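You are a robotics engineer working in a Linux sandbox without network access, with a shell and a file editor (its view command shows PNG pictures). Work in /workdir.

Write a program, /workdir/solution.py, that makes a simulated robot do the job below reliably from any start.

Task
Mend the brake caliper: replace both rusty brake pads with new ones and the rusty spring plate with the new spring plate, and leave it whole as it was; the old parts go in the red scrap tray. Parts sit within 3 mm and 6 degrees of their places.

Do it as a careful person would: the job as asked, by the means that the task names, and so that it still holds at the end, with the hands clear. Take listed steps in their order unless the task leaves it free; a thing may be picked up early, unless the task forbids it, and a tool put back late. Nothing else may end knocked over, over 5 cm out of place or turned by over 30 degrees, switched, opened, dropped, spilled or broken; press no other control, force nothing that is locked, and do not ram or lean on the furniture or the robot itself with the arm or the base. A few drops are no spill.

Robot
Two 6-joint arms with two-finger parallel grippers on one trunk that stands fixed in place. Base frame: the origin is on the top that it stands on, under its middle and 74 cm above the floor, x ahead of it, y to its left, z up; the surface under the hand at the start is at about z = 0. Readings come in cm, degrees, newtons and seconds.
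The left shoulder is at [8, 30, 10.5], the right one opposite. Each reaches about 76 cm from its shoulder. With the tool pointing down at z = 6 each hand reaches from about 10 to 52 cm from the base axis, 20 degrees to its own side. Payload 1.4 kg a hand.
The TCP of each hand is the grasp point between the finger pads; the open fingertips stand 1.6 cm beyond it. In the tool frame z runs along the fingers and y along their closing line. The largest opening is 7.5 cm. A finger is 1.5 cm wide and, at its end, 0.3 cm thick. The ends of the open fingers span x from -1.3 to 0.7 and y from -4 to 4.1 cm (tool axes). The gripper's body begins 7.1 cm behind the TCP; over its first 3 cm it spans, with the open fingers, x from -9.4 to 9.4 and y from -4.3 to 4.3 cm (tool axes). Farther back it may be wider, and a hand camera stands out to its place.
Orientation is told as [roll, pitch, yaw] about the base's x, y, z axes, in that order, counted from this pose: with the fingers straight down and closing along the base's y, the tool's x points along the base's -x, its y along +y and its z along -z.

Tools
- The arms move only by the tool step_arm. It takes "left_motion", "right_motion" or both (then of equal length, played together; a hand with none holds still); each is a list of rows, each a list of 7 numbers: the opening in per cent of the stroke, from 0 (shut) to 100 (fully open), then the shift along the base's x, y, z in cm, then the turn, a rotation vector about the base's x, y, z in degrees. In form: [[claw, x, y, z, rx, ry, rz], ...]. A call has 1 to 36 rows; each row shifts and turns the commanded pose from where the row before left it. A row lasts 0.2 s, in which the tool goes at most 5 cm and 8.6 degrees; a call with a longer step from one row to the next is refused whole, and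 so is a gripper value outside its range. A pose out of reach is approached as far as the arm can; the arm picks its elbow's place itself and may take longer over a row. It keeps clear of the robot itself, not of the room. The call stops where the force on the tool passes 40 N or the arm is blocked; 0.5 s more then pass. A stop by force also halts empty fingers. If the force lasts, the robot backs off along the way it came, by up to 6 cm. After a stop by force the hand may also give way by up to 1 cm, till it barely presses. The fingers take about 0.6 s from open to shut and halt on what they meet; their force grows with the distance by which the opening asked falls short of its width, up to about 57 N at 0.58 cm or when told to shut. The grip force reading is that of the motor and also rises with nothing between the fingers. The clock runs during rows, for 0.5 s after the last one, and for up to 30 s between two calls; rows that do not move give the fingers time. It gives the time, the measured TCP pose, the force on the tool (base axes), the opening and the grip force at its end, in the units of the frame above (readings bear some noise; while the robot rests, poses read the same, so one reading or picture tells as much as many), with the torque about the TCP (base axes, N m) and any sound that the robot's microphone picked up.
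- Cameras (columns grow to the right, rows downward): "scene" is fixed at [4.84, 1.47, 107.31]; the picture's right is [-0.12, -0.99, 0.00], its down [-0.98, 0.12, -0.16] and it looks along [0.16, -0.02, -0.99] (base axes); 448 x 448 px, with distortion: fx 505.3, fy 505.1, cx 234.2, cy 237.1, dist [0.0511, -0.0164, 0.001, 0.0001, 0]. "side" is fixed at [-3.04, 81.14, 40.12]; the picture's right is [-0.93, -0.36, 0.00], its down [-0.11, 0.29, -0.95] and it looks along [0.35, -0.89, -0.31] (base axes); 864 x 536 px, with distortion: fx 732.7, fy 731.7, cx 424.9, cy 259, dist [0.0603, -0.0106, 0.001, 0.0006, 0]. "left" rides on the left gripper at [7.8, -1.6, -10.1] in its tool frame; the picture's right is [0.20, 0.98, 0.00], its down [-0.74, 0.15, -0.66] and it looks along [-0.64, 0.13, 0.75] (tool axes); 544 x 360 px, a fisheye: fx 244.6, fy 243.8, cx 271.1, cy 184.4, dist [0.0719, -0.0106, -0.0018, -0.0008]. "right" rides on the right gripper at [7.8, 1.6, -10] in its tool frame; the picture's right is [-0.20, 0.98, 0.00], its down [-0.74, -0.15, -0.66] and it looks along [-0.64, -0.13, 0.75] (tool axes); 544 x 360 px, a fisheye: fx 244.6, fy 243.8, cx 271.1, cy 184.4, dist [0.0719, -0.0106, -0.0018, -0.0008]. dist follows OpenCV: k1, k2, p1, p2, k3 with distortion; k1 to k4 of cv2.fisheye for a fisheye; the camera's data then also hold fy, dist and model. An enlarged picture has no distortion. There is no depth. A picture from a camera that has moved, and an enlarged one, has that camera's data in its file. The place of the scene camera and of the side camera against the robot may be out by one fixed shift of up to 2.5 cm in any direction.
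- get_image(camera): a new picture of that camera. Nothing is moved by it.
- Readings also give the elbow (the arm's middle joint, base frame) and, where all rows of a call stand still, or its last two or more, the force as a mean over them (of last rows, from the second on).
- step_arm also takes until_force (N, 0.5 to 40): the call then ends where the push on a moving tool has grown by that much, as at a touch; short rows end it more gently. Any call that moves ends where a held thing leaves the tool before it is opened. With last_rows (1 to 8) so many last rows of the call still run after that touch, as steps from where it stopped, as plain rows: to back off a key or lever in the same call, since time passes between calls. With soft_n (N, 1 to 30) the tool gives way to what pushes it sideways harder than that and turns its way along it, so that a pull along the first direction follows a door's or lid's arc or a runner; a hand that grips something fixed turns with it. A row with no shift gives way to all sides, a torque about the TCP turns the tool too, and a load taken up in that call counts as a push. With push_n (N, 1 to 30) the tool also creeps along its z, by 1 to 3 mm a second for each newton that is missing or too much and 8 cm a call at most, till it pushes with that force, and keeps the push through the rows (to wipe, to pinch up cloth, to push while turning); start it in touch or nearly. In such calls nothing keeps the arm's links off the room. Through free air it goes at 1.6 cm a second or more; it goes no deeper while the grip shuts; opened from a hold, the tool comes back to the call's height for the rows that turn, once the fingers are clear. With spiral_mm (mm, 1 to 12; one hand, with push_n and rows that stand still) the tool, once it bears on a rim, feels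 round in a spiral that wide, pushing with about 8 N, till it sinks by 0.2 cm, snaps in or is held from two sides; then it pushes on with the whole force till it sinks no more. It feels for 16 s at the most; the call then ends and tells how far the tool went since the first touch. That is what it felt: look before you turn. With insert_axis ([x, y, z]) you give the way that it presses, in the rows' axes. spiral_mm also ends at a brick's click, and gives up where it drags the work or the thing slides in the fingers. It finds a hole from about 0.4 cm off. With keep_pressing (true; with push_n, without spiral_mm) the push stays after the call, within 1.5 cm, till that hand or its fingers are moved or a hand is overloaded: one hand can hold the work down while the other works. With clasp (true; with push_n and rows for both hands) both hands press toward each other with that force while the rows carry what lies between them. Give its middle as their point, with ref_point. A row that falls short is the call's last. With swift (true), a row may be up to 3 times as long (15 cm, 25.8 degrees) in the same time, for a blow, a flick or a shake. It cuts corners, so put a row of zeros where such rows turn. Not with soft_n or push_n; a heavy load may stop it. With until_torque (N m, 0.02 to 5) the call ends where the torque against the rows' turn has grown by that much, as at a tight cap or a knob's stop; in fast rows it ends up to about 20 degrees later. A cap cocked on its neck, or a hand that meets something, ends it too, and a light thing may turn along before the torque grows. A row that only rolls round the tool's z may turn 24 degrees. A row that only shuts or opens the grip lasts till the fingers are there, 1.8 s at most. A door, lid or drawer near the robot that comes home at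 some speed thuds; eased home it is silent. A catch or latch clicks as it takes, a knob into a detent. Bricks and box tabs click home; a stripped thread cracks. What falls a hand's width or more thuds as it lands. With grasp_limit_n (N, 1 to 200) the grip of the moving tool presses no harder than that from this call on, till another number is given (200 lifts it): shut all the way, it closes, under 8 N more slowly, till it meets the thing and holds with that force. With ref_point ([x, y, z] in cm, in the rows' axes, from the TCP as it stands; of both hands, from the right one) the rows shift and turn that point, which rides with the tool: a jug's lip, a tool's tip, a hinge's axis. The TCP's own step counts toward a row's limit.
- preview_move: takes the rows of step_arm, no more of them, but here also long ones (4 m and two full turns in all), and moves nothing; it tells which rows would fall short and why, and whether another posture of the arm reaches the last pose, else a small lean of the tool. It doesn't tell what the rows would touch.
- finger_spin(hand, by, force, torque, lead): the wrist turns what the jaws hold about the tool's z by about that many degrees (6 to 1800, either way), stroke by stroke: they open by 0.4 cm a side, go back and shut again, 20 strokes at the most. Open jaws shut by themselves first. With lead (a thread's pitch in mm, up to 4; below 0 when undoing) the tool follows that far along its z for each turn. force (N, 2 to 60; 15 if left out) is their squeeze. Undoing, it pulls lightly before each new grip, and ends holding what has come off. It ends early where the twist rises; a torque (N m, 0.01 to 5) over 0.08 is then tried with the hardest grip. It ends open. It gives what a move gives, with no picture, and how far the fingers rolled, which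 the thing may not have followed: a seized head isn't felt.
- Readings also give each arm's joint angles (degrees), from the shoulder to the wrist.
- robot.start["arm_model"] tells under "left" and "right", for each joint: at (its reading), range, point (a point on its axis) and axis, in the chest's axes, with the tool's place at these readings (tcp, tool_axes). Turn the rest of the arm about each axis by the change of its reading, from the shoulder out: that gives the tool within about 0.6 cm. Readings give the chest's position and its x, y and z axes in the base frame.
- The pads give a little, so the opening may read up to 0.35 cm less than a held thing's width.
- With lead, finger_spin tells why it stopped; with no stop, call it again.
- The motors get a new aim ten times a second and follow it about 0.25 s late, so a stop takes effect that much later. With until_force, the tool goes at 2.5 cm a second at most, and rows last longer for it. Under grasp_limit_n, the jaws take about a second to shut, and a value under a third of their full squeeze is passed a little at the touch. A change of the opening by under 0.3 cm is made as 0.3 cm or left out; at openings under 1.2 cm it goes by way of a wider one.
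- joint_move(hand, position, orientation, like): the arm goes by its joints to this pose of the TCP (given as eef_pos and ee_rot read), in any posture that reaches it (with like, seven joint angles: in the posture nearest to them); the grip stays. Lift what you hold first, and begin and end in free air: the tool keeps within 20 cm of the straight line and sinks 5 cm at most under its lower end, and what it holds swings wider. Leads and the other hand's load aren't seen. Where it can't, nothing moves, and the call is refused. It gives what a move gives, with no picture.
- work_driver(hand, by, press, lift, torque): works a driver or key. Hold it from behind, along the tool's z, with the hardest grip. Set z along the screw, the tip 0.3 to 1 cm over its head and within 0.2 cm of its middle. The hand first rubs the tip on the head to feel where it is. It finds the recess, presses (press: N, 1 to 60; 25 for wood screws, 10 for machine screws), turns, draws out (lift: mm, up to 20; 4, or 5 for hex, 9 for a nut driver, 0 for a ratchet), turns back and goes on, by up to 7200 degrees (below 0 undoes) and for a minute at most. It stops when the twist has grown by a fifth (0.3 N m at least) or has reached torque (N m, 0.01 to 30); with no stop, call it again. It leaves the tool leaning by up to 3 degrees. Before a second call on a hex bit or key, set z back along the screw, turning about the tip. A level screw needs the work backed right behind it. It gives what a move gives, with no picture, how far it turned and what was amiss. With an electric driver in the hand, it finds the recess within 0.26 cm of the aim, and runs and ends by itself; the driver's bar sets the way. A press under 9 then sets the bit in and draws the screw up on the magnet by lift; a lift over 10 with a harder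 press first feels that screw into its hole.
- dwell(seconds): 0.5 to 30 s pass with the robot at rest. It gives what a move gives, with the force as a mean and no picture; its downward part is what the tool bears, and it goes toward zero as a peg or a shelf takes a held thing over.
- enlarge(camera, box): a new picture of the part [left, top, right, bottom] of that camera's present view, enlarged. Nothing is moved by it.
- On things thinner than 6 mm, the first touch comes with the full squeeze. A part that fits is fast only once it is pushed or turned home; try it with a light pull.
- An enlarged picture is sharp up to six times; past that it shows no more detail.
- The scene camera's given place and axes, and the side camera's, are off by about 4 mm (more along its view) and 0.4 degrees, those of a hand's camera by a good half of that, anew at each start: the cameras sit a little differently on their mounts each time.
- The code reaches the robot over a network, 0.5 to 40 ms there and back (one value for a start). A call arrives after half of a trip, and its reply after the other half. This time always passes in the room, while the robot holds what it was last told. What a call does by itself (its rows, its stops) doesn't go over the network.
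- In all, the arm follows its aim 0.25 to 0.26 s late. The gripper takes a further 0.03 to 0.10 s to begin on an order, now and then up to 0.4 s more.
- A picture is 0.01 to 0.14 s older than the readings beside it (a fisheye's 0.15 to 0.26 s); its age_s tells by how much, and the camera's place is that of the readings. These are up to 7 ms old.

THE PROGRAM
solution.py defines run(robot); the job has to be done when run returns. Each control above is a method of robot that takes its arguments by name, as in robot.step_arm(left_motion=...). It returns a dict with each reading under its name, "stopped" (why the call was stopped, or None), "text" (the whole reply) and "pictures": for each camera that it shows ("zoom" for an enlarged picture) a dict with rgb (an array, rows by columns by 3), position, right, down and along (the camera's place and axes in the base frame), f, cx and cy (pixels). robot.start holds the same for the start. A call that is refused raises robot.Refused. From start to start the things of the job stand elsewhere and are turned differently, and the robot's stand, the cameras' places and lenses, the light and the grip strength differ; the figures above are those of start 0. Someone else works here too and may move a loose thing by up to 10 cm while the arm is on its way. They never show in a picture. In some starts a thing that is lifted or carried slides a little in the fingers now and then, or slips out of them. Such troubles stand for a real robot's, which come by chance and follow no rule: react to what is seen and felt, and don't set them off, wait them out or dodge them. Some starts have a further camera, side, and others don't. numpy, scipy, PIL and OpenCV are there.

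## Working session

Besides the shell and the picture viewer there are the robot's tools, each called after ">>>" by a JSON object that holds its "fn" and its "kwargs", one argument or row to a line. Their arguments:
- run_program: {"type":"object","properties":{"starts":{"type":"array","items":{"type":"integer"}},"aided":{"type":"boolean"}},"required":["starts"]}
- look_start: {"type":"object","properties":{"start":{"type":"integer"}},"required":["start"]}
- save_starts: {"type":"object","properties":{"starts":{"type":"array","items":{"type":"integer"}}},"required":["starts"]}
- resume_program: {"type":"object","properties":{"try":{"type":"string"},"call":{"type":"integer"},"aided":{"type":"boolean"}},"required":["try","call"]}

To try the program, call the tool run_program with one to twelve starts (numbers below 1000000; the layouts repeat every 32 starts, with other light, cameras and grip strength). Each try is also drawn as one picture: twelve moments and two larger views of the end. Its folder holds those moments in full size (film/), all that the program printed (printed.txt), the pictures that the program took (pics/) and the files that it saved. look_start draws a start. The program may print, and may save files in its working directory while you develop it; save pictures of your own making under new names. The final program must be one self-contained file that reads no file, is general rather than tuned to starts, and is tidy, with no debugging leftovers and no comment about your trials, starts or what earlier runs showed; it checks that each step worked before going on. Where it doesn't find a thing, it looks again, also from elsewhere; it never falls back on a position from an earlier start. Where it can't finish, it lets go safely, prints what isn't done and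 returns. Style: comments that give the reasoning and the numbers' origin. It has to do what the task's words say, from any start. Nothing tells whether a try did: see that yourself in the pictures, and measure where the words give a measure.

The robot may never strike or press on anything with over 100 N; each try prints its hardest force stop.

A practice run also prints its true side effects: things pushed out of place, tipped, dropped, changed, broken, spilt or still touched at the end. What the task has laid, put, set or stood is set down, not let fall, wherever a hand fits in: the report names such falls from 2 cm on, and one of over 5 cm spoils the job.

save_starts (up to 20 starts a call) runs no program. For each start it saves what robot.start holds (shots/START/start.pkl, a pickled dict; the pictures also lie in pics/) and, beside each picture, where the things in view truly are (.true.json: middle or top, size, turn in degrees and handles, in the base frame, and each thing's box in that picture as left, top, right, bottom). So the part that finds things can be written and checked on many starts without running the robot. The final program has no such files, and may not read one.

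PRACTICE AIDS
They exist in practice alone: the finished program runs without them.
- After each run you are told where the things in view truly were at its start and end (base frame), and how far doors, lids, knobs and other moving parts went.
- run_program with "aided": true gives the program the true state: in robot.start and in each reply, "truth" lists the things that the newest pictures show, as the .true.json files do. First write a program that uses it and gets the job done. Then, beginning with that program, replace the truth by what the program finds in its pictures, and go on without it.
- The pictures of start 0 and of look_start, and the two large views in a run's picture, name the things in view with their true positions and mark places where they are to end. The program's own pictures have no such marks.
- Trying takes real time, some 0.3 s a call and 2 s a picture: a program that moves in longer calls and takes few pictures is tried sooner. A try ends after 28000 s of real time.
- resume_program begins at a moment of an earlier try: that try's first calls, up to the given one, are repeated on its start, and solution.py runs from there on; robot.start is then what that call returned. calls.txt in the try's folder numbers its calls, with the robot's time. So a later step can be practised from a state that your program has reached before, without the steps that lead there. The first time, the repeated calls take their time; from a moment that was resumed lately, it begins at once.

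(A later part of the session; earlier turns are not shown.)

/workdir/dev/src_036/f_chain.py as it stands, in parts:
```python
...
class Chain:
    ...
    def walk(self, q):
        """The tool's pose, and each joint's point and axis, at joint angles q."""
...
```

```bash
cd /workdir; cat src/i_sight.py src/j_hand.py
```

```text
# ---------------------------------------------------------------------------
# Looking
# ---------------------------------------------------------------------------

# Where an arm looks over the bench from: its bearing, and how far the camera is turned, both toward the other arm.
LOOKOUTS = [(-20, 80), (55, -80), (25, 0), (10, 80), (20, -80), (65, 0), (-20, 0), (50, 80), (-40, -80)]
SEEN_AT = {YELLOW: 5, BLUE: 4, RED: 2, RUST: 1, STEEL: 1}  # about the height of what shows a thing's colour
SEEN = 0.3  # a right fit has 0.4 to 0.7 of its edges in the picture, a wrong one up to about 0.25


class Eyes:
    """An arm with its camera, the fixed cameras, and what they have shown of the things on the bench."""

    def __init__(self, robot, side, bench):
        self.arm, self.bench, self.things, self.caliper = Arm(robot, side), bench, bench.things, bench.caliper
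        self.plan = Planner(self.arm, self.things)
        self.stands = [Stand(robot, name) for name in ("scene", "side") if name in robot.start["pictures"]]
        self.bare = np.zeros(GRID.shape[:2], bool)  # where the bench was seen to be free

    def lookout(self, bearing, spin):
        """A pose near the arm's foot that is higher than all things on the bench."""
        inward = -np.sign(self.arm.real.base[1])
        return flat(*self.arm.real.base[:2], inward * bearing) @ tool((22, 0, 28), 0, 32) @ turn(z=-inward * spin)

    def park(self):
        self.plan.go(self.lookout(-52, 0))

    def around(self, *sought):
        """All else that may show in a picture."""
        if self.plan.held:
            self.plan.held.put(self.arm.T @ self.plan.grip)
        others = [(t.shape, t.T) for t in self.things if t not in sought and t.T is not None]
        return others + hand_shapes(self.arm.T, self.arm.width)

    def own(self, camera):
        """What of the robot may show to a camera."""
        return self.plan.fixed + ([] if camera is self.arm else [(arm_shape(self.arm), np.eye(4))])

    def picture(self, thing, margin=0.0):
        self.around()
        box = block(GREY, *zip(thing.shape.low - margin, thing.shape.high + margin))[0][1]
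        return self.arm.picture(apply(thing.T, box if margin else thing.shape.corners))

    def fit(self, pic, thing, slack, prior, guess=None):
        return Fit(pic, thing.shape, thing.T if guess is None else guess, self.around(thing), slack, prior)

    def sweep_at(self, camera, thing, spot, slack):
        """The fit of a thing, with what sits in it, that rests any way near a spot; None if it is not there."""
        riders = [t for t in self.things if t.carrier is thing]
        shape = Shape(thing.shape.solids + sum((placed(t.shape.solids, t.offset) for t in riders), []))
        reach = (slack + 0.8 * shape.radius) * np.array([-1, 1])
        box = block(GREY, spot[0] + reach, spot[1] + reach, (0, shape.high[2]))[0][1]
        pic = camera.picture(None if camera is self.arm and shape.radius > LARGE else box)
        prior = [1, 1, 0.3, 0.6, 0.6, 6] if camera.aligned else [2, 2, 1.5, 3, 3, 6]
        turns = 360 if riders or isinstance(thing, Part) else 180
        fit = sweep(pic, shape, thing.rests, turns, spot, self.around(thing, *riders) + self.own(camera), slack, prior)
        # Of the many poses tried, some suit by chance, and the more so the fewer edges they have in view.
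        if fit and fit.score > SEEN - 0.02 + 2 / np.sqrt(fit.count + 1) and norm(apply(fit.T, shape.middle)[:2] - spot) < 2 * slack:
            return fit
        return None

    # -- things whose places are nearly known

    def sight_caliper(self, slack=0.25):
        """Set the arm's calibration right by a look at the caliper; gives the picture if that worked."""
        caliper, guess = self.caliper, self.caliper.T
        if slack > 2:
            rough = self.sweep_at(self.arm, caliper, guess[:2, 3], 2 * slack)
            guess = min((rough.T @ M for M in caliper.twins), key=lambda T: norm(gap(T, caliper.T)[3:])) if rough else guess
        pic = self.picture(caliper, slack if slack > 1 else 0)
        fit = self.fit(pic, caliper, min(slack, 1.5), doubt([slack] * 3 + [3 * slack] * 3, move(z=6)), guess)
        if fit.score < SEEN or fit.count < 200 or not self.arm.learn(pic, fit, True):
            return None
        change = flat(*self.arm.error[MARK]) @ inv(caliper.T)
        for thing in self.things:
            if thing.carrier is None and thing.T is not None:
                thing.put(change @ thing.T)
        return pic

    def sight(self, thing, slack):
        """Set right the place of a thing that rests on something level; tells whether it is there."""
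        pic = self.picture(thing, slack) if thing.shape.radius < LARGE else self.arm.picture()
        fit = self.fit(pic, thing, slack, doubt([slack, slack, 0.15, 0.5, 0.5, 8], inv(thing.T) @ pose(thing.middle())))
        there = fit.score > SEEN and fit.count > 40
        if there:
            thing.put(fit.T, thing.carrier)
        return there

    def sight_held(self):
        """Set right how the held part lies in the fingers, between which it can slide and swivel."""
        part, pinch = self.plan.held, move(z=1.0)
        prior = doubt([0.3, 0.03, 0.3, 0.2, 5, 0.2], inv(self.plan.grip) @ pinch)

        def best(pic, slides, angles, slack=0.6):
            guesses = [pose(-slide * free_side(self.arm.T)) @ self.arm.T @ pinch @ turn(y=angle) @ inv(pinch)
                       for slide in slides for angle in angles]
            return max((self.fit(pic, part, slack, prior, T @ self.plan.grip) for T in guesses), key=merit)

        def merit(fit):
            return fit.score * (fit.count > 40)

        pic = self.picture(part, 0.5)
        fit = best(pic, [0], [0], 0.25)
        if merit(fit) < 0.55:
            fit = max(fit, best(pic, [0], (-24, -16, -8, 8, 16, 24)), key=merit)
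        if merit(fit) < 0.5 and part.shape is not PIN:  # a pin that had slid so far would be out of the fingers
            slid = best(pic, (0.7, 1.4, 2.1), (-12, 0, 12))
            fit = slid if merit(slid) > merit(fit) + 0.03 else fit
        if merit(fit) < SEEN:
            fit = best(self.picture(part, 4), [0], range(-96, 97, 8))
            if merit(fit) < SEEN + 0.1:  # too little is seen to go by
                return
        change = gap(self.arm.T @ pinch, fit.T @ inv(self.plan.grip) @ pinch)
        # A pin swivels toward the camera, where glints make a fit err by up to 0.4 cm and 5 degrees.
        if part.shape is not PIN or norm(change[:3]) > 0.45 or norm(change[3:]) > 6:
            self.plan.grip = inv(self.arm.T) @ fit.T
            self.arm.burden = part.weight, apply(self.plan.grip, part.shape.middle)

    # -- things whose places are not known

    def views(self):
        """The cameras to search with, in turn; the arm moves on before each of its views."""
        self.park()
        yield from self.stands
        for lookout in LOOKOUTS:
            if self.plan.reaches(self.lookout(*lookout)):
                yield self.arm

    def spot(self, camera, pic, thing):
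        """Whether a wide picture shows a thing. It must stand on bare bench, as the leaflet has drawings of it."""
        size, before = 1.1 * thing.shape.radius, thing.T
        thing.put(None)
        for seed in TopView(pic, SEEN_AT[thing.colour], self.around() + self.own(camera)).seeds(thing.colour, size)[:3]:
            fit = self.sweep_at(camera, thing, seed, 2 + 0.45 * size)
            if fit and pic.inside(pic.project(apply(fit.T, thing.points))).mean() > 0.8:
                thing.put(fit.T)
                if TopView(pic, 0, self.around() + self.own(camera)).bareness(2 * size + 2)[cell_of(thing.middle())] > 0.3:
                    return True
                thing.put(None)
        thing.put(before)
        return False

    def examine(self, thing):
        """Set right from nearby the place of a thing that is roughly known; tells whether it is there."""
        T = self.plan.vantage(thing.middle(), 20)
        fit = T is not None and self.plan.reaches(T) and self.sweep_at(self.arm, thing, thing.middle()[:2], 3)
        if fit:
            thing.put(fit.T)
        return bool(fit)

    def seek(self, *things, least=1):
        """Find things on the bench, in view after view, and note on the way where the bench is bare."""
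        missing = list(things)
        for count, camera in enumerate(self.views(), 1):
            pic = camera.picture()
            missing = [thing for thing in missing if not self.spot(camera, pic, thing)]
            if camera.aligned:
                self.bare |= TopView(pic, 0, self.around() + self.own(camera)).clear()
            if count >= least and not missing:
                break
        if missing:
            raise Trouble("not found: " + ", ".join(thing.name for thing in missing))
        for thing in things if self.arm.aligned else ():
            self.examine(thing)

    # -- parts that have fallen or been moved

    def ground(self):
        """The cells where a part can have come to lie: the bare bench, the things on it and the gaps between."""
        cells, level = self.bare.copy(), np.dstack([GRID, np.zeros(GRID.shape[:2])])
        for thing in (self.caliper, self.bench.tray, self.bench.holder):
            cells |= thing.spans(level)
        spread = ndimage.distance_transform_edt(~cells) < 8 / CELL
        return ndimage.distance_transform_edt(spread) > 8 / CELL

    def viewpoints(self, target, away):
        """Poses from which to see a place: from above, then from sides as far apart as can be had."""
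        # Beyond the ground stands the leaflet, which rises by 1.4 cm a cm to a height of 26 cm.
        clutter = np.minimum(1.5 * CELL * ndimage.distance_transform_edt(~self.ground()), 28)
        poses = [self.plan.facing(target, away + more, spin, out, aside) for more in (0, 5, -5)
                 for out in (-4, 8, 20, 32, 44) for spin in (0, 45, -45, 90, -90) for aside in (0, 15, -15, 30, -30)]
        poses = [T for T in poses if T is not None and all(
            (P[:, 2] > clutter[cell_of(P)]).all() for P in [apply(T, hand_points(STROKE))])]
        sights = unit([target - (T @ self.arm.eye)[:3, 3] for T in poses])
        apart = np.full(len(poses), 0.6)  # radians; more gives no better depth, and more is hidden
        while poses and apart.max() > 0.1:
            k = np.argmax(apart - 0.4 * sights[:, 2] * (apart > 0.1))
            yield poses[k]
            apart = np.minimum(apart, np.linalg.norm(sights - sights[k], axis=1))

    def looks(self, part, spot, close):
        """Clues to a part from pictures of a place from three sides, close ones or wide ones."""
        # What has fallen may stand on top of the caliper.
        spot = np.r_[spot[:2], np.interp(norm(spot[:2] - self.caliper.T[:2, 3]), (6, 16), (8, 2))]
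        looks, box = [], spot + block(GREY, (-7, 7), (-7, 7), (-2, 3))[0][1]
        for _ in itertools.islice(filter(self.plan.reaches, self.viewpoints(spot, 15 if close else 23)), 3):
            for thing in () if looks else self.things:  # it may have knocked its neighbours aside
                if thing.carrier is None and thing not in (part, self.caliper) and norm(thing.middle() - spot) < 20:
                    self.sight(thing, 1.5)
            looks.append(Clues(self.arm.picture(box if close else None), self.around(part), spot, self.ground()))
        return looks

    def leads(self, part):
        """Places where a part may be: where it has been of late, and what catches the eye near there."""
        spots = [apply(T, part.shape.middle) for T in (part.T, *reversed(part.trail))]
        spot, ground, size = spots[0], self.ground(), 1.1 * part.shape.radius

        def noticed(looks):
            hunted = [apply(T, part.shape.middle) for T in Hunt(looks, part).by_colour(spot, 26)] if looks else []
            seeds = [p for look in looks for p in TopView(look.pic, 1, look.known).seeds(part.colour, size)]
            seeds = [p for p in seeds if norm(p - spot[:2]) < 30 and ground[cell_of(p)]]
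            return hunted[:1] + seeds[:2] + hunted[1:len(looks) ** 2]

        yield spot
        yield from noticed(self.looks(part, spot, False))
        yield from spots[1:]
        for camera in self.views():
            yield from noticed([Clues(camera.picture(), self.around(part) + self.own(camera), spot, ground)])

    def fallen(self, part, T):
        """A part's pose T, lowered until the part meets the bench or a thing."""
        obstacles = self.plan.obstacles(part)
        for _ in range(80):
            P = apply(move(z=-0.5) @ T, part.points)
            if min(P[:, 2].min(), distance(P, obstacles, 1)) > 0:
                T = move(z=-0.5) @ T
        return T

    def find(self, part):
        """The pose of a part, however it lies."""
        part.put(self.fallen(part, part.T), part.carrier)
        searched, perch = [], apply(self.caliper.T, SPRING_SEAT[:3, 3])
        likely = [part.T, *part.trail, *(self.caliper.T @ part.seat @ pose(shift) for shift in part.shifts())]
        for spot in self.leads(part):
            if all(norm(spot[:2] - p) > 4 for p in searched):
                searched.append(spot[:2])
                looks = self.looks(part, spot, True)
                score, T = Hunt(looks, part).best(spot, likely, perch) if len(looks) > 1 else (0, None)
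                if score > SEEN + 0.05 and T[2, 3] - self.fallen(part, T)[2, 3] < 3:  # nothing stays in the air
                    return T
        raise Trouble(f"the {part.name} was not found")

    # -- calibration

    def calibrate(self):
        """Learn the errors of the arm and the fixed cameras from views of the caliper, and where the pins' heads are."""
        views = [(18, 0, 22, 0), (15, -50, 25, 15), (13, -95, 28, 0), (13, -40, 45, -15), (13, 40, 45, 15),
                 (13, 95, 28, 0), (13, 50, 25, -20), (11, 0, 15, 0), (12, 0, 25, 30), (12, 0, 25, -30)]
        caliper, good, heads = self.caliper, 0, np.zeros(2)
        self.arm.error[MARK] = *caliper.T[:2, 3], yaw_of(caliper.T)
        caliper.put(flat(*self.arm.error[MARK]))
        for view in views:
            T = self.plan.vantage(apply(caliper.T, (0, 0, 5)), *view)
            if T is not None:
                self.plan.go(T)
                pic = self.sight_caliper([3, 1.5, 1.5, 1.2, 0.6][min(good, 4)])
                good += pic is not None
                for k, M in enumerate(caliper.twins if pic else []):
                    others = [(caliper.shape, caliper.T), *hand_shapes(self.arm.T, self.arm.width)]
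                    fit = Fit(pic, HEADS, caliper.T @ M, others, 0.1, doubt([0.05] * 3 + [0.2] * 3))
                    heads[k] += (fit.score - SEEN) * fit.count
        if good < 6:
            raise Trouble("the arm could not be calibrated on the caliper")
        self.arm.error[MARK][2] += 180 * heads.argmax()
        caliper.put(flat(*self.arm.error[MARK]))
        self.arm.aligned = True
        self.park()
        for stand in self.stands:
            fit = self.sweep_at(stand, caliper, caliper.T[:2, 3], 6)
            stand.aligned = fit is not None
            if stand.aligned:
                stand.shift = pose(apply(caliper.T, (0, 0, 5)) - apply(fit.T, (0, 0, 5)))
        self.stands = [stand for stand in self.stands if stand.aligned]


# ---------------------------------------------------------------------------
# Taking hold, setting down and letting go
# ---------------------------------------------------------------------------

def first(options, what):
    for option in options:
        return option
    raise Trouble(f"there is no room to {what}")


def parting(T, width):
    """The opening that lets a thing go; where it lies on the lower finger, it has to fall past that."""
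    return STROKE if abs(T[2, 1]) > 0.45 else min(width + 1.5, STROKE)


def landing(T, width):
    """The tool's pose T, lifted as far as keeps the hand off the bench when it lets go."""
    return move(z=max(0.15 - apply(T, hand_points(parting(T, width)))[:, 2].min(), 0.05)) @ T


class Hand(Eyes):
    def __init__(self, robot, side, bench):
        super().__init__(robot, side, bench)
        self.tried = []  # the tool's poses at makeshift grasps so far, so that a failed one is not repeated

    def at(self, T):
        """The tool's pose that has the held thing at T."""
        return T @ inv(self.plan.grip)

    def held_pose(self):
        return self.arm.T @ self.plan.grip

    def close_on(self, part, grasp, way):
        """Come in to a grasp from the shift 'way' off it, and shut."""
        arm, goal = self.arm, part.T @ grasp.T
        arm.settle(pose(way) @ goal, 0.12)
        if not arm.push(arm.T, goal[:3, 3] - arm.T[:3, 3], 1.5, 0.4):
            raise Trouble(f"the fingers met something at the {part.name}")
        arm.jaws(0)
        if not max(grasp.thickness - 0.35, EMPTY) < arm.width < grasp.thickness + 0.15:  # the finger pads give a little
            arm.jaws(grasp.opening)
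            raise Trouble(f"the fingers missed the {part.name}")
        # Shutting centres the part and lays its faces on the fingers; the rest of the miss stays.
        off = gap(np.eye(4), inv(arm.T) @ goal) * (1, 0, 1, 0, 1, 0)
        self.plan.held, self.plan.grip = part, twist(off) @ turn(z=grasp.askew) @ inv(grasp.T)
        arm.burden = part.weight, apply(self.plan.grip, part.shape.middle)
        part.trail.append(part.T)
        part.put(self.held_pose())

    def let_go(self, opening, way):
        """Open and draw back by the shift 'way'."""
        self.plan.held, self.arm.burden = None, (0.0, np.zeros(3))
        self.arm.jaws(opening)
        self.arm.glide(self.plan.eased(pose(way) @ self.arm.T))

    def lift(self, least=0.0):
        """Take the hand and its load out from among the things, upward or at the slant that frees them best."""
        arm, start, obstacles = self.arm, self.arm.T, self.plan.obstacles()
        P = apply(start, self.plan.moving(arm.width, self.plan.load()))

        def room(shift):
            return distance(P + shift, obstacles, 1.0)

        ways = [UP] + [unit(rot((0, 0, yaw)) @ (slant, 0, 1)) for slant in (0.4, 1, 2) for yaw in range(0, 360, 45)]
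        way = max(ways, key=lambda w: sum(min(room(k * w), 0.1) for k in (0.5, 1, 2, 3, 5)) + 3 * w[2])
        length = next((k for k in np.arange(least, 9, 0.5) if room(k * way) > 0.7), 9)
        # Feel for a catch at each step. Where the wrist must tip, it does so in the plane of the caliper's pads.
        for k in np.linspace(0, length, int(np.ceil(length / 0.8)) + 1)[1:]:
            goal = self.plan.eased(pose(k * way) @ start, axis=self.caliper.T[:3, 0])
            arm.play([arm.angles(goal)])
            if gap(arm.T, goal)[:3] @ way > (0.3 if arm.force @ way < -15 else 0.7):
                raise Trouble("the hand is caught")

    # -- taking a part from wherever it lies

    def can_take(self, part, T, grasp, margin=3, room=0.3):
        """Whether the hand gets to a grasp of the part at pose T and can shut, and brushes nothing on the way."""
        goal = T @ grasp.T
        if goal[2, 2] > -0.4 or apply(goal, hand_points(grasp.opening))[:, 2].min() < 0:
            return False
        way = [pose(k * free_side(goal)) @ goal for k in (0, 1.3, 2.6)]
        for M, width in [(goal @ turn(z=-grasp.askew), grasp.thickness + 0.2)] + [(M, grasp.opening) for M in way]:
            if min(distance(apply(M, hand_points(width)), [(part.shape, T)], 1),
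                   distance(apply(T, part.points), hand_shapes(M, width), 1)) < 0.03:
                return False
        return (self.plan.allows(way, grasp.opening, [part], room=room, margin=margin)
                and self.plan.allows([goal], grasp.thickness, [part], room=0.05, margin=margin))

    def holds(self, part, T, wanted, margin=3, room=0.3):
        """Those of the grasps by which the part can be taken from pose T, each with the twin of T that it needs."""
        return ((T @ M, g) for g in wanted for M in part.twins if self.can_take(part, T @ M, g, margin, room))

    def handhold(self, part, wanted):
        """A wanted grasp, or else the one that leads to the handiest way of setting the part down."""
        for option in itertools.chain(self.holds(part, part.T, wanted, room=1.5), self.holds(part, part.T, wanted)):
            return option

        def flaw(option):
            """The hand should point down and have its fingers level, both now and with the part upright."""
            goal, grasp = option[0] @ option[1].T, option[1]
            again = sum(np.abs(goal - T).max() < 0.7 for T in self.tried)
            return grasp.flaw + again + goal[2, 2] + 0.5 * abs(goal[2, 1]) + 0.7 * grasp.T[2, 2]

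        options = sorted(((part.T @ twin, grasp) for twin in part.twins for grasp in part.makeshift), key=flaw)
        free = []
        for room in (0.3, 0.1):
            free += itertools.islice((o for o in options if self.can_take(part, *o, room=room)), 30)
        onward = (o for lay in part.lays for o in free if any(self.places(part, inv(o[1].T), o[1].thickness, lay, wanted)))
        T, grasp = first(itertools.chain(onward, free), f"reach the {part.name}")
        self.tried.append(T @ grasp.T)
        return T, grasp

    def pick(self, part, wanted):
        T, grasp = self.handhold(part, wanted)
        side, self.arm.opening = free_side(T @ grasp.T), grasp.opening
        part.put(T, part.carrier)
        self.plan.go(self.plan.eased(pose(4.5 * side) @ T @ grasp.T))
        if not self.sight(part, 1.0):
            raise Trouble(f"the {part.name} is not where it was")
        self.close_on(part, grasp, 2.6 * side)
        self.lift(3)

    # -- setting down

    def clearings(self, part):
        """Bare places within easy reach; the best, with room around and beyond them for the hand, come first."""
        base, share, obstacles = self.arm.real.base[:2], mean_over(self.bare, 13), self.plan.obstacles(part)

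        def merit(p):
            bare = 20 * share[cell_of(p)] + 12 * share[cell_of(p + 11 * unit(p - base))]
            return bare + distance(np.array([(*p, 1)]), obstacles, 11) - 0.05 * norm(p - self.caliper.T[:2, 3])

        spots = [p for p in GRID[::6, ::6].reshape(-1, 2) if abs(norm(p - base) - 30) < 6 and share[cell_of(p)] > 0.75]
        return sorted(spots, key=merit, reverse=True)

    def places(self, part, grip, width, lay, wanted):
        """Where the part, held so, can be laid in that way, or just as it is, and then be taken by a wanted grasp.

        Each place is its pose as it is let go and as it comes to lie.
        """
        start, end = part.lay(*lay) if lay else [centred(part.shape, tool((0, 0, 0), 0, 10) @ grip)] * 2
        goal = landing(start @ inv(grip), width)
        if goal[2, 2] > -0.4 or (goal @ grip)[2, 3] > start[2, 3] + 0.8:
            return
        if wanted and lay[0]:  # from another resting pose, the next grasp has to be one that sets it upright
            wanted = [grasp for grasp in part.makeshift if grasp.T[2, 2] < -0.45 and grasp.flaw < 0.2]
        load = apply(grip, part.points)
        for spot in self.clearings(part)[:16]:
            facing = self.plan.bearing(spot) - np.degrees(np.arctan2(-goal[1, 0], -goal[0, 0]))
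            for more in (0, 30, -30, 60, -60, 90, -90, 120, -120, 150, -150, 180):
                M = flat(*spot, facing + more)
                # With some reach to spare, as things never come to lie just as planned.
                if (self.plan.allows([move(z=z) @ M @ goal for z in (0.3, 3)], width + 2.5, [part], load, margin=6)
                        and (not wanted or any(self.holds(part, M @ end, wanted, margin=8)))):
                    yield M @ start, M @ end

    def set_down(self, start, end, carrier=None):
        """From above, lower the held part to pose 'start' and let go; it is to come to lie at 'end'."""
        arm, part = self.arm, self.plan.held
        self.sight_held()
        goal = landing(self.at(start), arm.width)
        arm.settle(move(z=1.2) @ goal, 0.2)
        if not arm.leans():
            arm.push(move(z=1.2) @ goal, -1.2 * UP, 0.6, 0.4)
        part.put(end, carrier)
        self.let_go(parting(goal, arm.width), 3.5 * free_side(goal) + 1.5 * UP)
        if not self.sight(part, 1.8):
            raise Trouble(f"the {part.name} did not stay where it was put")

    def lay_down(self, wanted=()):
        """Set the held part on the bench: ready for a wanted grasp, else in any resting pose, else anyhow."""
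        part, plan = self.plan.held, self.plan
        ways = [(lay, after) for after in (wanted, ()) for lay in part.lays] + [(None, ())]
        start, end = first((place for way in ways for place in self.places(part, plan.grip, self.arm.width, *way)),
                           f"lay the {part.name} down")
        plan.go(move(z=3) @ landing(self.at(start), self.arm.width))
        self.set_down(start, end)
```

```bash
cd /workdir; cat src/k_job.py; cat dev/dbg.py dev/state.py
```

```text
# ---------------------------------------------------------------------------
# The steps of the job. Each can be begun again from wherever a try left its part.
# ---------------------------------------------------------------------------

ROLLS = [turn(x=roll) for roll in (0, 10, -10, 20, -20, 30, -30)]  # the hand may stand at any of these about a pin
PIN_WAY = (move(), move(0.5, 0, 5), move(11))  # a pin that the hand holds: home, from above, and drawn out
TIGHT = 4.0  # a pin sits tight over this much of its way


class Job(Hand):

    # -- parts in the caliper

    def seat(self, part):
        return self.caliper.T @ part.seat

    def misfit(self, part, T):
        """How far a part at pose T is along its way out of its seat, how far beside that way, and how much turned."""
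        middle, out = pose(part.shape.middle), unit(part.way_out)
        off = gap(middle, inv(self.seat(part)) @ part.alike(T, self.seat(part)) @ middle)
        return off[:3] @ out, norm(np.cross(off[:3], out)), norm(off[3:])

    def is_lodged(self, part, T):
        along, beside, turned_by = self.misfit(part, T)
        return along < norm(part.way_out) - 0.3 and beside < 0.7 and turned_by < 10

    def is_home(self, part):
        """By the task's 0.3 cm and 6 degrees."""
        along, beside, turned_by = self.misfit(part, part.T)
        return part.carrier is self.caliper and np.hypot(along, beside) < 0.3 and turned_by < 6

    def sight_lodged(self, part):
        """Set right the place of a part that is in its seat or on its way out of it; tells whether it is there."""
        seat = self.seat(part)
        part.put(seat @ pose(part.way_out / 2))
        pic, fits = self.picture(part, 0.5 + norm(part.way_out) / 3), []
        sizes = [0.5, 0.05, 0.05, 0.5, 0.5, 0.5] if part.shape is PIN else [0.15, 0.15, 0.4, 1.5, 1.5, 1.5]
        for shift in part.shifts():
            fits.append(self.fit(pic, part, 0.5, doubt(sizes, pose(part.shape.middle)), seat @ pose(shift)))
            if fits[0].score > 0.45:
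                break
        fit = max(fits, key=lambda f: f.score)
        part.put(fit.T if fit.score > SEEN else seat, self.caliper)
        return fit.score > SEEN

    def serves(self, part, T, margin):
        """Whether the arm, with the tool at T on a part, reaches all along the part's way in and out."""
        return any(self.plan.allows([self.seat(part) @ M @ roll @ T for M in (move(), pose(part.way_out))],
                                    0, self.things, margin=margin) for roll in (ROLLS if part.shape is PIN else [move()]))

    def suited(self, part):
        return [grasp for grasp in part.proper if self.serves(part, grasp.T, 4)]

    def fetch(self, part):
        """Get a part into the hand by a grasp that suits its seat; if need be, set it down in a handier way first."""
        wanted = self.suited(part)
        for _ in range(4):
            if self.plan.held is None:
                self.pick(part, wanted)
            self.sight_held()
            T = inv(self.plan.grip)
            if any(norm(d[:3]) < 1.2 and norm(d[3:]) < 14 for g in wanted for d in [gap(T, g.T)]) and self.serves(part, T, 1):
                return
            self.lay_down(wanted)
        raise Trouble(f"the {part.name} could not be turned right")

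    def take_out(self, part):
        """Lift a pad or a spring plate out of the caliper, if it is in there."""
        if part.carrier is self.caliper:
            grasp = first(self.suited(part), f"reach the {part.name}")
            self.arm.opening = grasp.opening
            self.plan.go(self.plan.eased(move(z=4.5) @ part.T @ grasp.T))
            self.sight_caliper()
            self.close_on(part, grasp, 2.6 * UP)
            self.lift(3)

    def leave(self, part, opening, way):
        """Let go of a part that has gone into its seat, and see that it sits there."""
        if self.misfit(part, self.held_pose())[0] > 0.7:
            raise Trouble(f"the {part.name} did not go all the way in")
        part.put(self.seat(part), self.caliper)
        self.let_go(opening, way)
        if not (self.sight_lodged(part) and self.is_home(part)):
            raise Trouble(f"the {part.name} does not sit right")

    def share_out_pads(self):
        """The new pads are alike: take them in the order, and to the seats, that need no change of grasp."""
        holder, pads = self.bench.holder, self.bench.pads

        def arrange(slots, seats):
            for pad, slot, seat in zip(pads, slots, seats):
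                pad.carrier, pad.offset, pad.seat = holder, slot, seat

        def merit(plan):
            arrange(*plan)
            direct = 0
            for pad in pads:
                direct += any(self.holds(pad, pad.T, self.suited(pad)))
                pad.put(self.seat(pad), self.caliper)
            return direct

        if all(pad.carrier is holder for pad in pads):
            orders = itertools.permutations([pad.offset for pad in pads]), itertools.permutations(PAD_SEATS)
            arrange(*max(itertools.product(*orders), key=merit))

    def fit_pad(self, pad):
        arm, plan = self.arm, self.plan
        if self.is_home(pad):
            return
        self.share_out_pads()
        self.take_out(pad)
        self.fetch(pad)
        plan.go(self.at(self.seat(pad) @ move(-0.6, 0, 7.4)))
        self.sight_caliper()
        self.sight_held()
        seat = self.seat(pad)
        # In between the bridges, well clear of the wall; then along the wall past the disc's top; then down freely.
        start = self.at(seat @ move(-0.6, 0, 7.0))
        arm.settle(start, 0.1, apply(plan.grip, (0, 0, 0)))
        if not arm.push(start, -2.5 * UP, 0.5, 0.35):
            raise Trouble("a new pad caught on a bridge")
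        arm.push(self.at(seat @ move(-0.6, 0, 4.5)), 0.85 * seat[:3, 0], 0.45, 1.0)
        if not arm.push(self.at(seat @ move(0.25, 0, 4.5)), -1.8 * UP, 0.6, 0.4):
            raise Trouble("a new pad caught on the disc")
        arm.push(self.at(seat @ move(-0.1, 0, 2.7)), -2.8 * UP, 0.6, 0.4)
        self.leave(pad, 2.4, 4.5 * UP)

    def fit_spring(self, spring):
        arm, plan = self.arm, self.plan
        if self.is_home(spring):
            return
        self.take_out(spring)
        self.fetch(spring)

        def over(x, z, roll):
            T = self.seat(spring) @ move(x, 0, z)
            return plan.eased(self.at(T @ turn(y=roll)), T[:3, 3], self.caliper.T[:3, 0])

        plan.go(over(0.35, 5.8, -14))
        self.sight_caliper()
        self.sight_held()
        # It has 0.1 cm of play between the pads' tabs. So it is rolled, goes in with its low side first,
        # and is laid against that tab before the high side follows.
        arm.settle(over(0.35, 5.4, -14), 0.1, apply(plan.grip, (0, 0, 0)))
        for x, z, roll in [(0.35, 4.9, -14), (0.35, 4.35, -14), (0, 4.35, -14), (-0.35, 4.35, -14),
                           (-0.35, 3.85, -14), (-0.3, 3.35, -14), (-0.1, 2.8, -7), (0, 2.2, 0),
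                           (0, 1.6, 0), (0, 1.1, 0), (0, 0.5, 0), (0, -0.1, 0)]:
            goal = over(x, z, roll)
            arm.play([arm.angles(goal)])
            if arm.T[2, 3] - goal[2, 3] > 0.4 and z > 0:
                raise Trouble("the new spring plate caught")
        self.leave(spring, 2.8, 5 * UP)

    # -- pins

    def grip_pin(self, pin):
        """Take hold of the head of a pin that is in the caliper; gives its seat, rolled as the hand stands."""
        roll, grasp = first(((roll, g) for g in pin.pulling for roll in ROLLS
                             if self.plan.allows([self.seat(pin) @ roll @ M @ g.T for M in PIN_WAY],
                                                 g.opening, [pin], room=0.1, margin=10)), "reach a pin")
        pin.put(pin.alike(pin.T, self.seat(pin) @ roll), self.caliper)
        self.arm.opening = grasp.opening
        self.plan.go(pin.T @ PIN_WAY[1] @ grasp.T)
        self.sight_caliper()
        self.close_on(pin, grasp, pin.T[:3, :3] @ (0.2, 0, 2.0))
        return self.seat(pin) @ roll

    def pin_out(self, pin):
        """By how much the held pin stands out of its seat."""
        return self.misfit(pin, self.held_pose())[0]

    def remove_pin(self, pin):
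        if pin.carrier is self.caliper:
            seat = self.grip_pin(pin)
            if self.pin_out(pin) < TIGHT:
                self.arm.drive(self.at(seat)[:3, :3], (0, 0, 0.7), seat[:3, 0], TIGHT + 0.5 - self.pin_out(pin))
            if self.pin_out(pin) < TIGHT - 1:
                raise Trouble("a pin is stuck")
            self.arm.glide(self.at(seat @ move(SHAFT + 2)))
        elif self.plan.held is None:
            if pin.middle()[2] < 1 and any(self.holds(pin, pin.T, pin.proper)):
                return
            self.pick(pin, pin.proper)
        self.sight_held()
        self.lay_down(pin.proper)

    def thread_pin(self, pin):
        """Bring the held pin's tip into its hole; gives its seat, rolled as the hand stands."""
        arm, plan = self.arm, self.plan
        roll = first((roll for roll in ROLLS if plan.allows([self.at(self.seat(pin) @ roll @ M) for M in PIN_WAY],
                                                            3, room=0.05, margin=10)), "put a pin in")
        # The hole is hidden once the pin is in line with it, so the last look is from above.
        plan.go(self.at(self.seat(pin) @ roll @ move(3, 0, 5)))
        self.sight_caliper()
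        seat = self.seat(pin) @ roll
        arm.glide(self.at(seat @ move(SHAFT + 2, 0, 3)))
        self.sight_held()
        arm.glide(self.at(seat @ move(SHAFT + 1.5)))
        # The tip finds the hole from 0.3 cm off. Its height is the least sure, and it sinks a little as it goes.
        for aside, up in [(0, 0), (0, 1), (0, -1), (0, 2), (0, -2), (1, 0), (-1, 0), (0, 3), (0, -3)]:
            start = self.at(seat @ move(SHAFT + 0.7, 0.35 * aside, 0.1 + 0.45 * up))
            arm.settle(start, 0.1, apply(plan.grip, (-SHAFT, 0, 0)))
            if arm.push(start, -2.4 * seat[:3, 0], 0.6, 0.6):
                return seat
        arm.glide(self.at(seat @ move(SHAFT + 1.5)))
        raise Trouble("a pin did not find its hole")

    def fit_pin(self, pin):
        arm = self.arm
        if self.is_home(pin):
            return
        if pin.carrier is self.caliper:
            seat = self.grip_pin(pin)
        else:
            self.fetch(pin)
            seat = self.thread_pin(pin)
        inward, out = -seat[:3, 0], self.pin_out(pin)
        arm.push(self.at(seat @ move(out)), out * inward, 0.7, 0.9)
        R, point = self.at(seat)[:3, :3], apply(self.plan.grip, (1.4, 0, 0))
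        force = arm.drive(R, point, inward, self.pin_out(pin) + 0.5)
        # Stay on it for a moment, then ease off, so that the hand does not spring forward when it opens.
        for share in (0.85, 0.85, 0.1):
            arm.bear(R, share * force * inward, point)
        self.leave(pin, 3.0, seat[:3, :3] @ (0.5, 0, 5))

    # -- the old parts

    def berths(self, part):
        """Ways to lay the held part in the tray: its poses there as it is let go and as it comes to lie.

        The pads go flat to the far wall, where the tipped hand clears the rim, and the spring plate to the
        near one. Only where the floor has no room does a part go on top of another.
        """
        tray, base, is_pad = self.bench.tray, self.arm.real.base[:2], isinstance(part, Pad)
        obstacles, inside = self.plan.obstacles(tray), np.subtract(TRAY_INSIDE, 0.7)
        for height in (0.05, 0.5, 2.0):
            options = []
            for yaw, (rest, tip) in itertools.product(range(0, 360, 15), part.lays[is_pad:]):
                start, end = (flat(0, 0, yaw, TRAY_FLOOR + height) @ T for T in part.lay(rest, tip))
                P, pointing = apply(end, part.shape.corners)[:, :2], (tray.T @ self.at(start))[:3, 2]
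                if pointing[2] < -0.5 and pointing[:2] @ unit(tray.T[:2, 3] - base) > 0.1:
                    for spot in itertools.product(*np.linspace(-inside - P.min(0), inside - P.max(0), 8).T):
                        far = norm(apply(tray.T, (*spot, 0))[:2] - base)
                        cost = 0.2 * abs((yaw + 45) % 90 - 45) + abs(tip) + (-far if is_pad else far)
                        options.append((cost, len(options), move(*spot) @ start, move(*spot) @ end))
            for _, _, start, end in sorted(options):
                goal = self.at(tray.T @ start)
                if (goal[:2, 2] @ unit(goal[:2, 3] - base) > 0.2
                        and distance(apply(tray.T @ end, part.points), obstacles, 0.5) >= 0.5
                        and self.plan.allows([goal, move(z=4) @ goal], parting(goal, self.arm.width), room=0.4, margin=8)):
                    yield start, end

    def scrap(self, part):
        tray = self.bench.tray
        if part.carrier is tray:
            return
        self.take_out(part)
        if self.plan.held is None:
            self.pick(part, part.proper)
        self.sight_held()
        for sure in (False, True):
            start, end = first(self.berths(part), f"lay the {part.name} in the tray")
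            self.plan.go(move(z=4) @ self.at(tray.T @ start))
            if self.sight(tray, 1.0) or sure:
                break
            if not self.examine(tray):  # it may only be that too little of it showed
                self.seek(tray)
        self.set_down(tray.T @ start, tray.T @ end, tray)

    # -- after trouble

    def withdraw(self):
        """Get the hand out into free air, with the part if that is still in it and comes along."""
        arm, part, start = self.arm, self.plan.held, self.arm.T
        if part:
            part.put(self.held_pose())
            with contextlib.suppress(Trouble):
                arm.glide(start, rest=2)
                if not (part.shape is PIN and self.is_lodged(part, part.T)):
                    return self.lift()
            if arm.width > EMPTY:
                arm.glide(start)
            self.let_go(parting(start, arm.width), 4 * free_side(start))
        with contextlib.suppress(Trouble):
            self.lift()

    def relocate(self, part, patient):
        """Find a part again, and note whether it is in the caliper or the tray.

        One that has fallen into the tray is to be taken up and laid there properly, while patience lasts.
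        """
        bench, lost_at = self.bench, part.T
        if part.carrier is bench.holder:
            with contextlib.suppress(Trouble):
                self.seek(bench.holder)
        T = part.alike(self.find(part), self.seat(part))
        P, middle = apply(T, part.shape.corners), apply(T, part.shape.middle)
        floors = [(bench.tray, TRAY_FLOOR), (bench.holder, TRAY_FLOOR), (self.caliper, 1.0)]
        T = part.settled(T, next((level for thing, level in floors if thing.spans(middle)), 0.0))
        in_tray = bench.tray.spans(middle) and P[:, 2].min() < TRAY_RIM
        laid = part.carrier is bench.tray and bench.tray.spans(P).all()
        part.trail.append(lost_at)
        part.put(T, self.caliper if self.is_lodged(part, T) else bench.tray if in_tray and (laid or not patient) else None)

    def persist(self, step, part, tries=8):
        """Do a step. After trouble, see how things stand and begin it again; in the end with a new hold."""
        for attempt in range(tries):
            try:
                if attempt:
                    self.withdraw()
                    if self.plan.held is None:
                        self.relocate(part, patient=attempt < 4)
                    elif attempt % 3 == 0:
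                        self.sight_held()
                        self.lay_down(part.proper)
                return step(self, part)
            except Trouble:
                if attempt == tries - 1:
                    raise

    def stand_back(self):
        """Lay down what is still in the hand, and get clear."""
        for action in (self.withdraw, lambda: self.plan.held and self.lay_down(), self.park):
            with contextlib.suppress(Trouble):
                action()


def begin(robot, bench):
    """Get both arms out of the view, find the caliper, and give the work to the arm that is nearer to it."""
    left, right = Job(robot, "left", bench), Job(robot, "right", bench)
    for job in (left, right):
        job.arm.glide(job.lookout(0, 0), pace=2.5)
        job.park()
    for job, other in ((left, right), (right, left)):
        job.plan.fixed.append((arm_shape(other.arm), np.eye(4)))
    for job in (left, right):
        if bench.caliper.T is None:
            with contextlib.suppress(Trouble):
                job.seek(bench.caliper)
            job.park()
    if bench.caliper.T is None:
        raise Trouble("not found: caliper")
    return min((left, right), key=lambda job: norm(job.arm.real.base - bench.caliper.middle()))


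def run(robot):
    bench, job = Bench(), None
    steps = ([("take out", Job.remove_pin, pin) for pin in bench.pins]
             + [("scrap", Job.scrap, part) for part in bench.old]
             + [("fit", Job.fit_pad, pad) for pad in bench.pads] + [("fit", Job.fit_spring, bench.spring)]
             + [("put back", Job.fit_pin, pin) for pin in bench.pins])
    try:
        job = begin(robot, bench)
        job.calibrate()
        job.seek(bench.tray, bench.holder, bench.spring, least=len(job.stands) + 5)
        for verb, step, part in list(steps):
            try:
                job.persist(step, part)
                steps.remove((verb, step, part))
            except Trouble as trouble:
                if part not in bench.old or part.carrier is bench.caliper or job.plan.held:
                    raise
                print(f"Going on without the {part.name}, which is out of the caliper: {trouble}.")
                bench.things.remove(part)
    except (Trouble, robot.Refused) as trouble:
        print(f"Gave up: {trouble}.")
    if job:
        job.stand_back()
    print("Not done: " + ", ".join(f"{verb} a {part.name}" for verb, _, part in steps) + "." if steps
          else "The caliper is mended, and the old parts are in the tray.")


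# ---- development only: overlays of all fits, and a log
import os, pickle, time, sys, traceback
from PIL import Image
np.set_printoptions(precision=2,suppress=True,linewidth=200)
DBG=dict(n=0,calls=0,job=None,f=None,who=('','',0),pics=True,t0=time.time())
_NAMES={id(globals()[n]):n for n in 'CALIPER HOLDER TRAY PIN OLD_PAD NEW_PAD OLD_SPRING NEW_SPRING PALM'.split()}
_NAMES.update({id(FINGERS[0]):'FINGERS[0]',id(FINGERS[1]):'FINGERS[1]'})
def log(*a):
    with open('log.txt','a') as f: print(*a,file=f)
def overlay(pic,shape,T,others=(),name='',img=None,col=(0,255,0)):
    e=Edges(pic,shape,inv(pic.T)@T,[(s,inv(pic.T)@M) for s,M in others],1200)
    im=pic.rgb.copy() if img is None else img
    for u in e.uv: im[int(round(u[1])),int(round(u[0]))]=col
    return im
def packpic(pic):
    p=dict(pic.__dict__); p['_features']={}; p['rgb']=cv2.imencode('.jpg',pic.rgb,[1,97])[1]; return p
def savefit(pic,shape,f,others,guess=None,tag='f',name=None,**kw):
    DBG['n']+=1; name=name or _NAMES.get(id(shape),"x"); n=f'{tag}{DBG["n"]:03d}_{name}'
    im=overlay(pic,shape,f.T,others) if f else pic.rgb.copy()
    if f: cv2.putText(im,f'{n} {f.score:.2f} {f.count}',(4,14),0,.5,(255,0,255),1)
    Image.fromarray(im).save(n+'.jpg',quality=85)
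    pickle.dump(dict(pic=packpic(pic),shape=name,T=f and f.T,guess=guess,others=[(_NAMES.get(id(s)),M) for s,M in others],**kw),open(n+'.pkl','wb'))
    return n
_fit=Eyes.fit
def fit(self,pic,thing,slack,prior,guess=None):
    f=_fit(self,pic,thing,slack,prior,guess); g=thing.T if guess is None else guess
    if pic is DBG.get('lastfit') and f.score<=DBG['best']+.005: return f
    DBG['lastfit'],DBG['best']=pic,f.score
    n=savefit(pic,thing.shape,f,self.around(thing),g,slack=slack,prior=prior,tool=self.arm.T,width=self.arm.width)
    log(' ',n,sys._getframe(1).f_code.co_name,'%.2f'%f.score,f.count,gap(np.eye(4),inv(g)@f.T)); return f
Eyes.fit=fit
_sweep=sweep
def sweep(pic,shape,rests,turns,spot,others,slack,prior):
    t=time.time(); f=_sweep(pic,shape,rests,turns,spot,others,slack,prior); L=sys._getframe(1).f_locals
    if 'thing' not in L: return f
    n=savefit(pic,shape,f,others,tag='f',name=_NAMES[id(L['thing'].shape)],spot=spot,slack=slack,prior=prior)
    log(' ',n,'SWEEP',getattr(L['camera'],'name','hand'),np.array(spot),*(('%.2f'%f.score,f.count,f.T[:3,3],'yaw %.0f tilt %.0f'%(yaw_of(f.T),tilt_of(f.T))) if f else ()),'%.1fs'%(time.time()-t)); return f
_TopView=TopView.__init__
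def _tv(self,pic,height,known):
    _TopView(self,pic,height,known)
    if pic is not DBG.get('last'):
        DBG['last']=pic; n=savefit(pic,None,None,known,name='view'); log(' ',n)
TopView.__init__=_tv
_bn=TopView.bareness
def _bareness(self,size):
    r=_bn(self,size); L=sys._getframe(1).f_locals
    if 'fit' in L: log('     bareness %.2f'%r[cell_of(L['thing'].middle())])
    return r
TopView.bareness=_bareness
_take=Arm.take
def take(self,reply):
    _take(self,reply)
    if reply is self.robot.start: return
    for l in reply.get('text','').split('\n'):
        k=l.split(':')[0]
        if not (k.startswith(('left_','right_','left joints','right joints','clock','chest','picture')) or not l.strip()) and 'camera' not in l: log('   >>',l[:260])
Arm.take=take
_play=Arm.play
def play(self,path,rest=0,effort=np.zeros(6)):
    k=1+(sys._getframe(1).f_code.co_name=='sail'); who,who2,F=sys._getframe(k).f_code.co_name,sys._getframe(k+1).f_code.co_name,sys._getframe(k).f_locals.get('force')
    try: _play(self,path,rest,effort)
    finally:
        j=DBG['job']
        if j is not None and self is j.arm and j.caliper.T is not None:
            C=j.caliper.T; R=C[:3,:3]; d=gap(self.real.forward(path[-1]),self.T); ex=''
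            if who=='bear': ex='F %.1f'%norm(F)
            p=apply(inv(C),(self.T@j.plan.grip if j.plan.held else self.T)[:3,3])
            log('   ',who2[:9].ljust(9),who[:6].ljust(6),'H' if j.plan.held else 'T',p,'e',d[:3]@R,np.round(d[3:]@R,1),'f',np.round(self.force@R),'w',self.width,ex,'#%d'%DBG['calls'])
Arm.play=play
_learn=Arm.learn
def learn(self,pic,fit,m):
    ok=_learn(self,pic,fit,m)
    if not ok: log('  REJECTED')
    return ok
Arm.learn=learn
def _trouble(self,*a):
    Exception.__init__(self,*a); m='TROUBLE %s @%s #%d'%(a[0],','.join(x.name for x in traceback.extract_stack()[-5:-1]),DBG['calls']); log(m)
Trouble.__init__=_trouble
def _wrap(name):
    f=getattr(Job,name)
    def g(self,*a,**k):
        if name=='calibrate': DBG['job']=self
        log('=====',name,*[getattr(x,'name','') for x in a],'#%d'%DBG['calls'],'%.0fs'%(time.time()-DBG['t0']))
        r=f(self,*a,**k)
        if name in('seek','calibrate','relocate'): log('  ->',[(t.name,t.T[:3,3].round(1).tolist(),round(yaw_of(t.T))) for t in (a or [self.caliper]) if t.T is not None],[s.shift[:3,3].round(1).tolist() for s in self.stands])
        return r
    setattr(Job,name,g)
for _n in 'calibrate seek remove_pin scrap fit_pad fit_spring fit_pin withdraw relocate lay_down pick stand_back'.split(): _wrap(_n)
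class _Counted:
    def __init__(s,r): s.r=r; s.start=r.start; s.Refused=r.Refused
    def __getattr__(s,n):
        f=getattr(s.r,n)
        def g(**k):
            DBG['calls']+=1; r=f(**k)
            if r.get('truth'): DBG['truth']=r['truth']
            return r
        return g
_run=run
def run(robot): DBG['t0']=time.time(); _run(_Counted(robot))
_persist=Job.persist
def persist(self,step,part,*a):
    try: dump_state(self,'state_%03d.pkl'%DBG['calls'])
    except Exception as e: log('no state',repr(e))
    return _persist(self,step,part,*a)
Job.persist=persist

_sh=Eyes.sight_held
def sight_held(self):
    g=self.plan.grip@np.eye(4); _sh(self); P=move(z=1.)
    log('  grip change',gap(np.eye(4),inv(P)@self.plan.grip@inv(g)@P) if not np.allclose(g,self.plan.grip) else 'NOT SEEN')
Eyes.sight_held=sight_held
def truth_of(part):
    t=DBG.get('truth') or []; t=t['things'] if isinstance(t,dict) else t
    n={'pin':'pad pin','rusty pad':'rusty brake pad','new pad':'new blue brake pad'}.get(part.name,part.name)
    return [(x['centre'],x.get('yaw'),x.get('tilt')) for x in t if x['name']==n and 'centre' in x]
_looks=Eyes.looks
def looks(self,part,spot,close):
    t=time.time(); L=_looks(self,part,spot,close); DBG['n']+=1; n='L%03d_%s'%(DBG['n'],_NAMES[id(part.shape)]); DBG['L']=n,L; DBG['ag']=[]
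    pickle.dump(dict(pics=[(packpic(l.pic),[(_NAMES.get(id(s)),M) for s,M in l.known]) for l in L],spot=spot,close=close,part=part.name,T=part.T,seat=self.seat(part),truth=truth_of(part)),open(n+'.pkl','wb'))
    if L and not close: Image.fromarray(np.hstack([l.pic.rgb for l in L])).save(n+'.jpg',quality=80)
    log(' ',n,'close' if close else 'wide',spot,len(L),'truth',truth_of(part)); return L
Eyes.looks=looks
_best=Hunt.best
def best(self,spot,likely,perch):
    t=time.time(); s,T2=_best(self,spot,likely,perch); L,shape=self.looks,self.part.shape
    im=np.hstack([overlay(l.pic,shape,T2,l.known) for l in L]); cv2.putText(im,'%s %.2f'%(DBG['L'][0],s),(4,16),0,.6,(255,0,255),1); Image.fromarray(im).save(DBG['L'][0]+'.jpg',quality=85)
    d=unit([spot[:2].tolist()+[2]-l.pic.T[:3,3] if 0 else np.r_[spot[:2],2]-l.pic.T[:3,3] for l in L])
    log('     agree %.2f'%s,apply(T2,shape.middle),'up',T2[2,:3],'apart %.2f'%cdist(d,d).max(),'%.0fs'%(time.time()-t))
    return s,T2
Hunt.best=best
_hh=Hand.handhold
def handhold(self,part,wanted):
    t=time.time()
    try: T,g=_hh(self,part,wanted)
    except Trouble: dump_state(self,'noroom_%03d.pkl'%DBG['calls']); raise
    G=T@g.T
    log('  hold','wanted' if any(g is w for w in wanted) else 'makeshift',g.thickness,'tip',apply(g.T,(0,0,TIP)),'dir',g.T[:3,2],'world dir',G[:3,2],'x',G[:3,0],'%.0fs'%(time.time()-t)); return T,g
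Hand.handhold=handhold

# ---- development only: the job's state as a file
import pickle, types
class _P(pickle.Pickler):
    def persistent_id(s,o):
        if type(o).__name__ in('_Counted','Mock'): return 'robot'
        if isinstance(o,Shape):
            for n in 'CALIPER HOLDER TRAY PIN OLD_PAD NEW_PAD OLD_SPRING NEW_SPRING PALM FOOT POLE'.split():
                if globals()[n] is o: return n
        if isinstance(o,type) and globals().get(o.__name__) is o: return o.__name__
    def reducer_override(s,o):
        if isinstance(o,Picture) and o.rgb is not None:
            c=copy.copy(o); c.rgb=None; c._features={}; return c.__reduce_ex__(2)
        return NotImplemented
def dump_state(job,f): _P(open(f,'wb'),2).dump(job)
def load_state(f,robot=None):
    u=pickle.Unpickler(open(f,'rb')); u.persistent_load=lambda n: robot if n=='robot' else globals()[n]; return u.load()
```

```bash
cd /workdir; cat dev/mock_all.txt | tail -40; awk 'length>120{print FILENAME":"FNR": "length}' src/*.py; cat src/*.py > /tmp/all.py; python3 - <<'E'
import ast,re,collections
s=open('/tmp/all.py').read()
t=ast.parse(s)
names=set()
for n in ast.walk(t):
    if isinstance(n,(ast.FunctionDef,ast.ClassDef)): names.add(n.name)
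    if isinstance(n,ast.Name) and isinstance(n.ctx,ast.Store): names.add(n.id)
    if isinstance(n,ast.Attribute) and isinstance(n.ctx,ast.Store): names.add(n.attr)
    if isinstance(n,ast.arg): names.add(n.arg)
    if isinstance(n,ast.alias): names.add(n.asname or n.name)
loads=collections.Counter()
for n in ast.walk(t):
    if isinstance(n,ast.Name) and isinstance(n.ctx,ast.Load): loads[n.id]+=1
    if isinstance(n,ast.Attribute) and isinstance(n.ctx,ast.Load): loads[n.attr]+=1
print(sorted(n for n in names if not loads[n]))
# unused locals/args per function
for f in ast.walk(t):
    if isinstance(f,ast.FunctionDef):
        st={a.arg for a in f.args.args}|{n.id for n in ast.walk(f) if isinstance(n,ast.Name) and isinstance(n.ctx,ast.Store)}
        ld={n.id for n in ast.walk(f) if isinstance(n,ast.Name) and isinstance(n.ctx,ast.Load)}
        u=st-ld-{'_','self'}
        if u: print(f.name,u)
E
python3 -m pyflakes /tmp/all.py 2>&1 | head; python3 -m pycodestyle --version 2>&1 | head -1; grep -n "tilt_of\|\.learn(" dev/*.py src/*.py | cut -c1-140
```

```text
0 8s 269 1247 ['pin[33, 47]', 'pin[20, 54]', '[-8, -6]', '[9, 6]', '[9, -6]', 'regrasp new spring plate']
1 7s 253 1138 ['pin[16, 0]', 'pin[39, 50]', '[-8, -6]', '[9, 6]', '[9, -6]']
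src/i_find.py:39: 121
src/i_hunt.py:64: 124
src/i_sight.py:58: 132
src/i_sight.py:69: 124
src/i_sight.py:137: 123
src/i_sight.py:246: 121
src/j_hand.py:108: 123
src/k_job.py:49: 122
src/k_job.py:62: 126
src/k_job.py:250: 123
src/k_job.py:303: 123
['_', 'run', 'tilt_of']
python3.13: No module named pyflakes
python3.13: No module named pycodestyle
dev/aided_ok.py:89:def tilt_of(T):
dev/aided_ok.py:1039:        if fit.score < 0.3 or fit.count < 200 or not self.arm.learn(pic, fit, True):
dev/dbg.py:39:    log(' ',n,'SWEEP',getattr(L['camera'],'name','hand'),np.array(spot),*(('%.2f'%f.score,f.count,f.T[:3,3],'yaw %.0f tilt %.0
dev/t29.py:21:        f=Fit(d['pic'],S,T,d['others'],0.6,doubt([1,1,.3,.6,.6,6])); out.append((k=='sight',f.score,f.T[2,3],tilt_of(f.T)))
dev/t30.py:12:        f=Fit(d['pic'],S,T,d['others'],0.6,doubt([1,1,.3,.6,.6,6])); out.append((k=='sight',f.score,f.T[2,3],tilt_of(f.T)))
dev/t42.py:12:        out.append('%.2f->%.2f m%.3f e%.1f t%.0f'%(fit.score,s,m,err(T),tilt_of(T))); best=max(best,(s,T),key=lambda x:x[0])
dev/unaided_025.py:92:def tilt_of(T):
dev/unaided_025.py:1216:        if fit.score < SEEN or fit.count < 200 or not self.arm.learn(pic, fit, True):
dev/unaided_025.py:1794:    log(' ',n,'SWEEP',getattr(L['camera'],'name','hand'),np.array(spot),*(('%.2f'%f.score,f.count,f.T[:3,3],'yaw %.0
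dev/x_X.py:23:        if learn and not s.arm.learn(pic,f,True): print('rejected')
dev/x_cal.py:12:        a.learn(pic,f,True); M=flat(*a.error[MARK])@inv(s.cal.T)
dev/x_pin.py:23:        if learn and not s.arm.learn(pic,f,True): print('rejected')
src/a_geom.py:93:def tilt_of(T):
src/i_sight.py:72:        if fit.score < SEEN or fit.count < 200 or not self.arm.learn(pic, fit, True):
```

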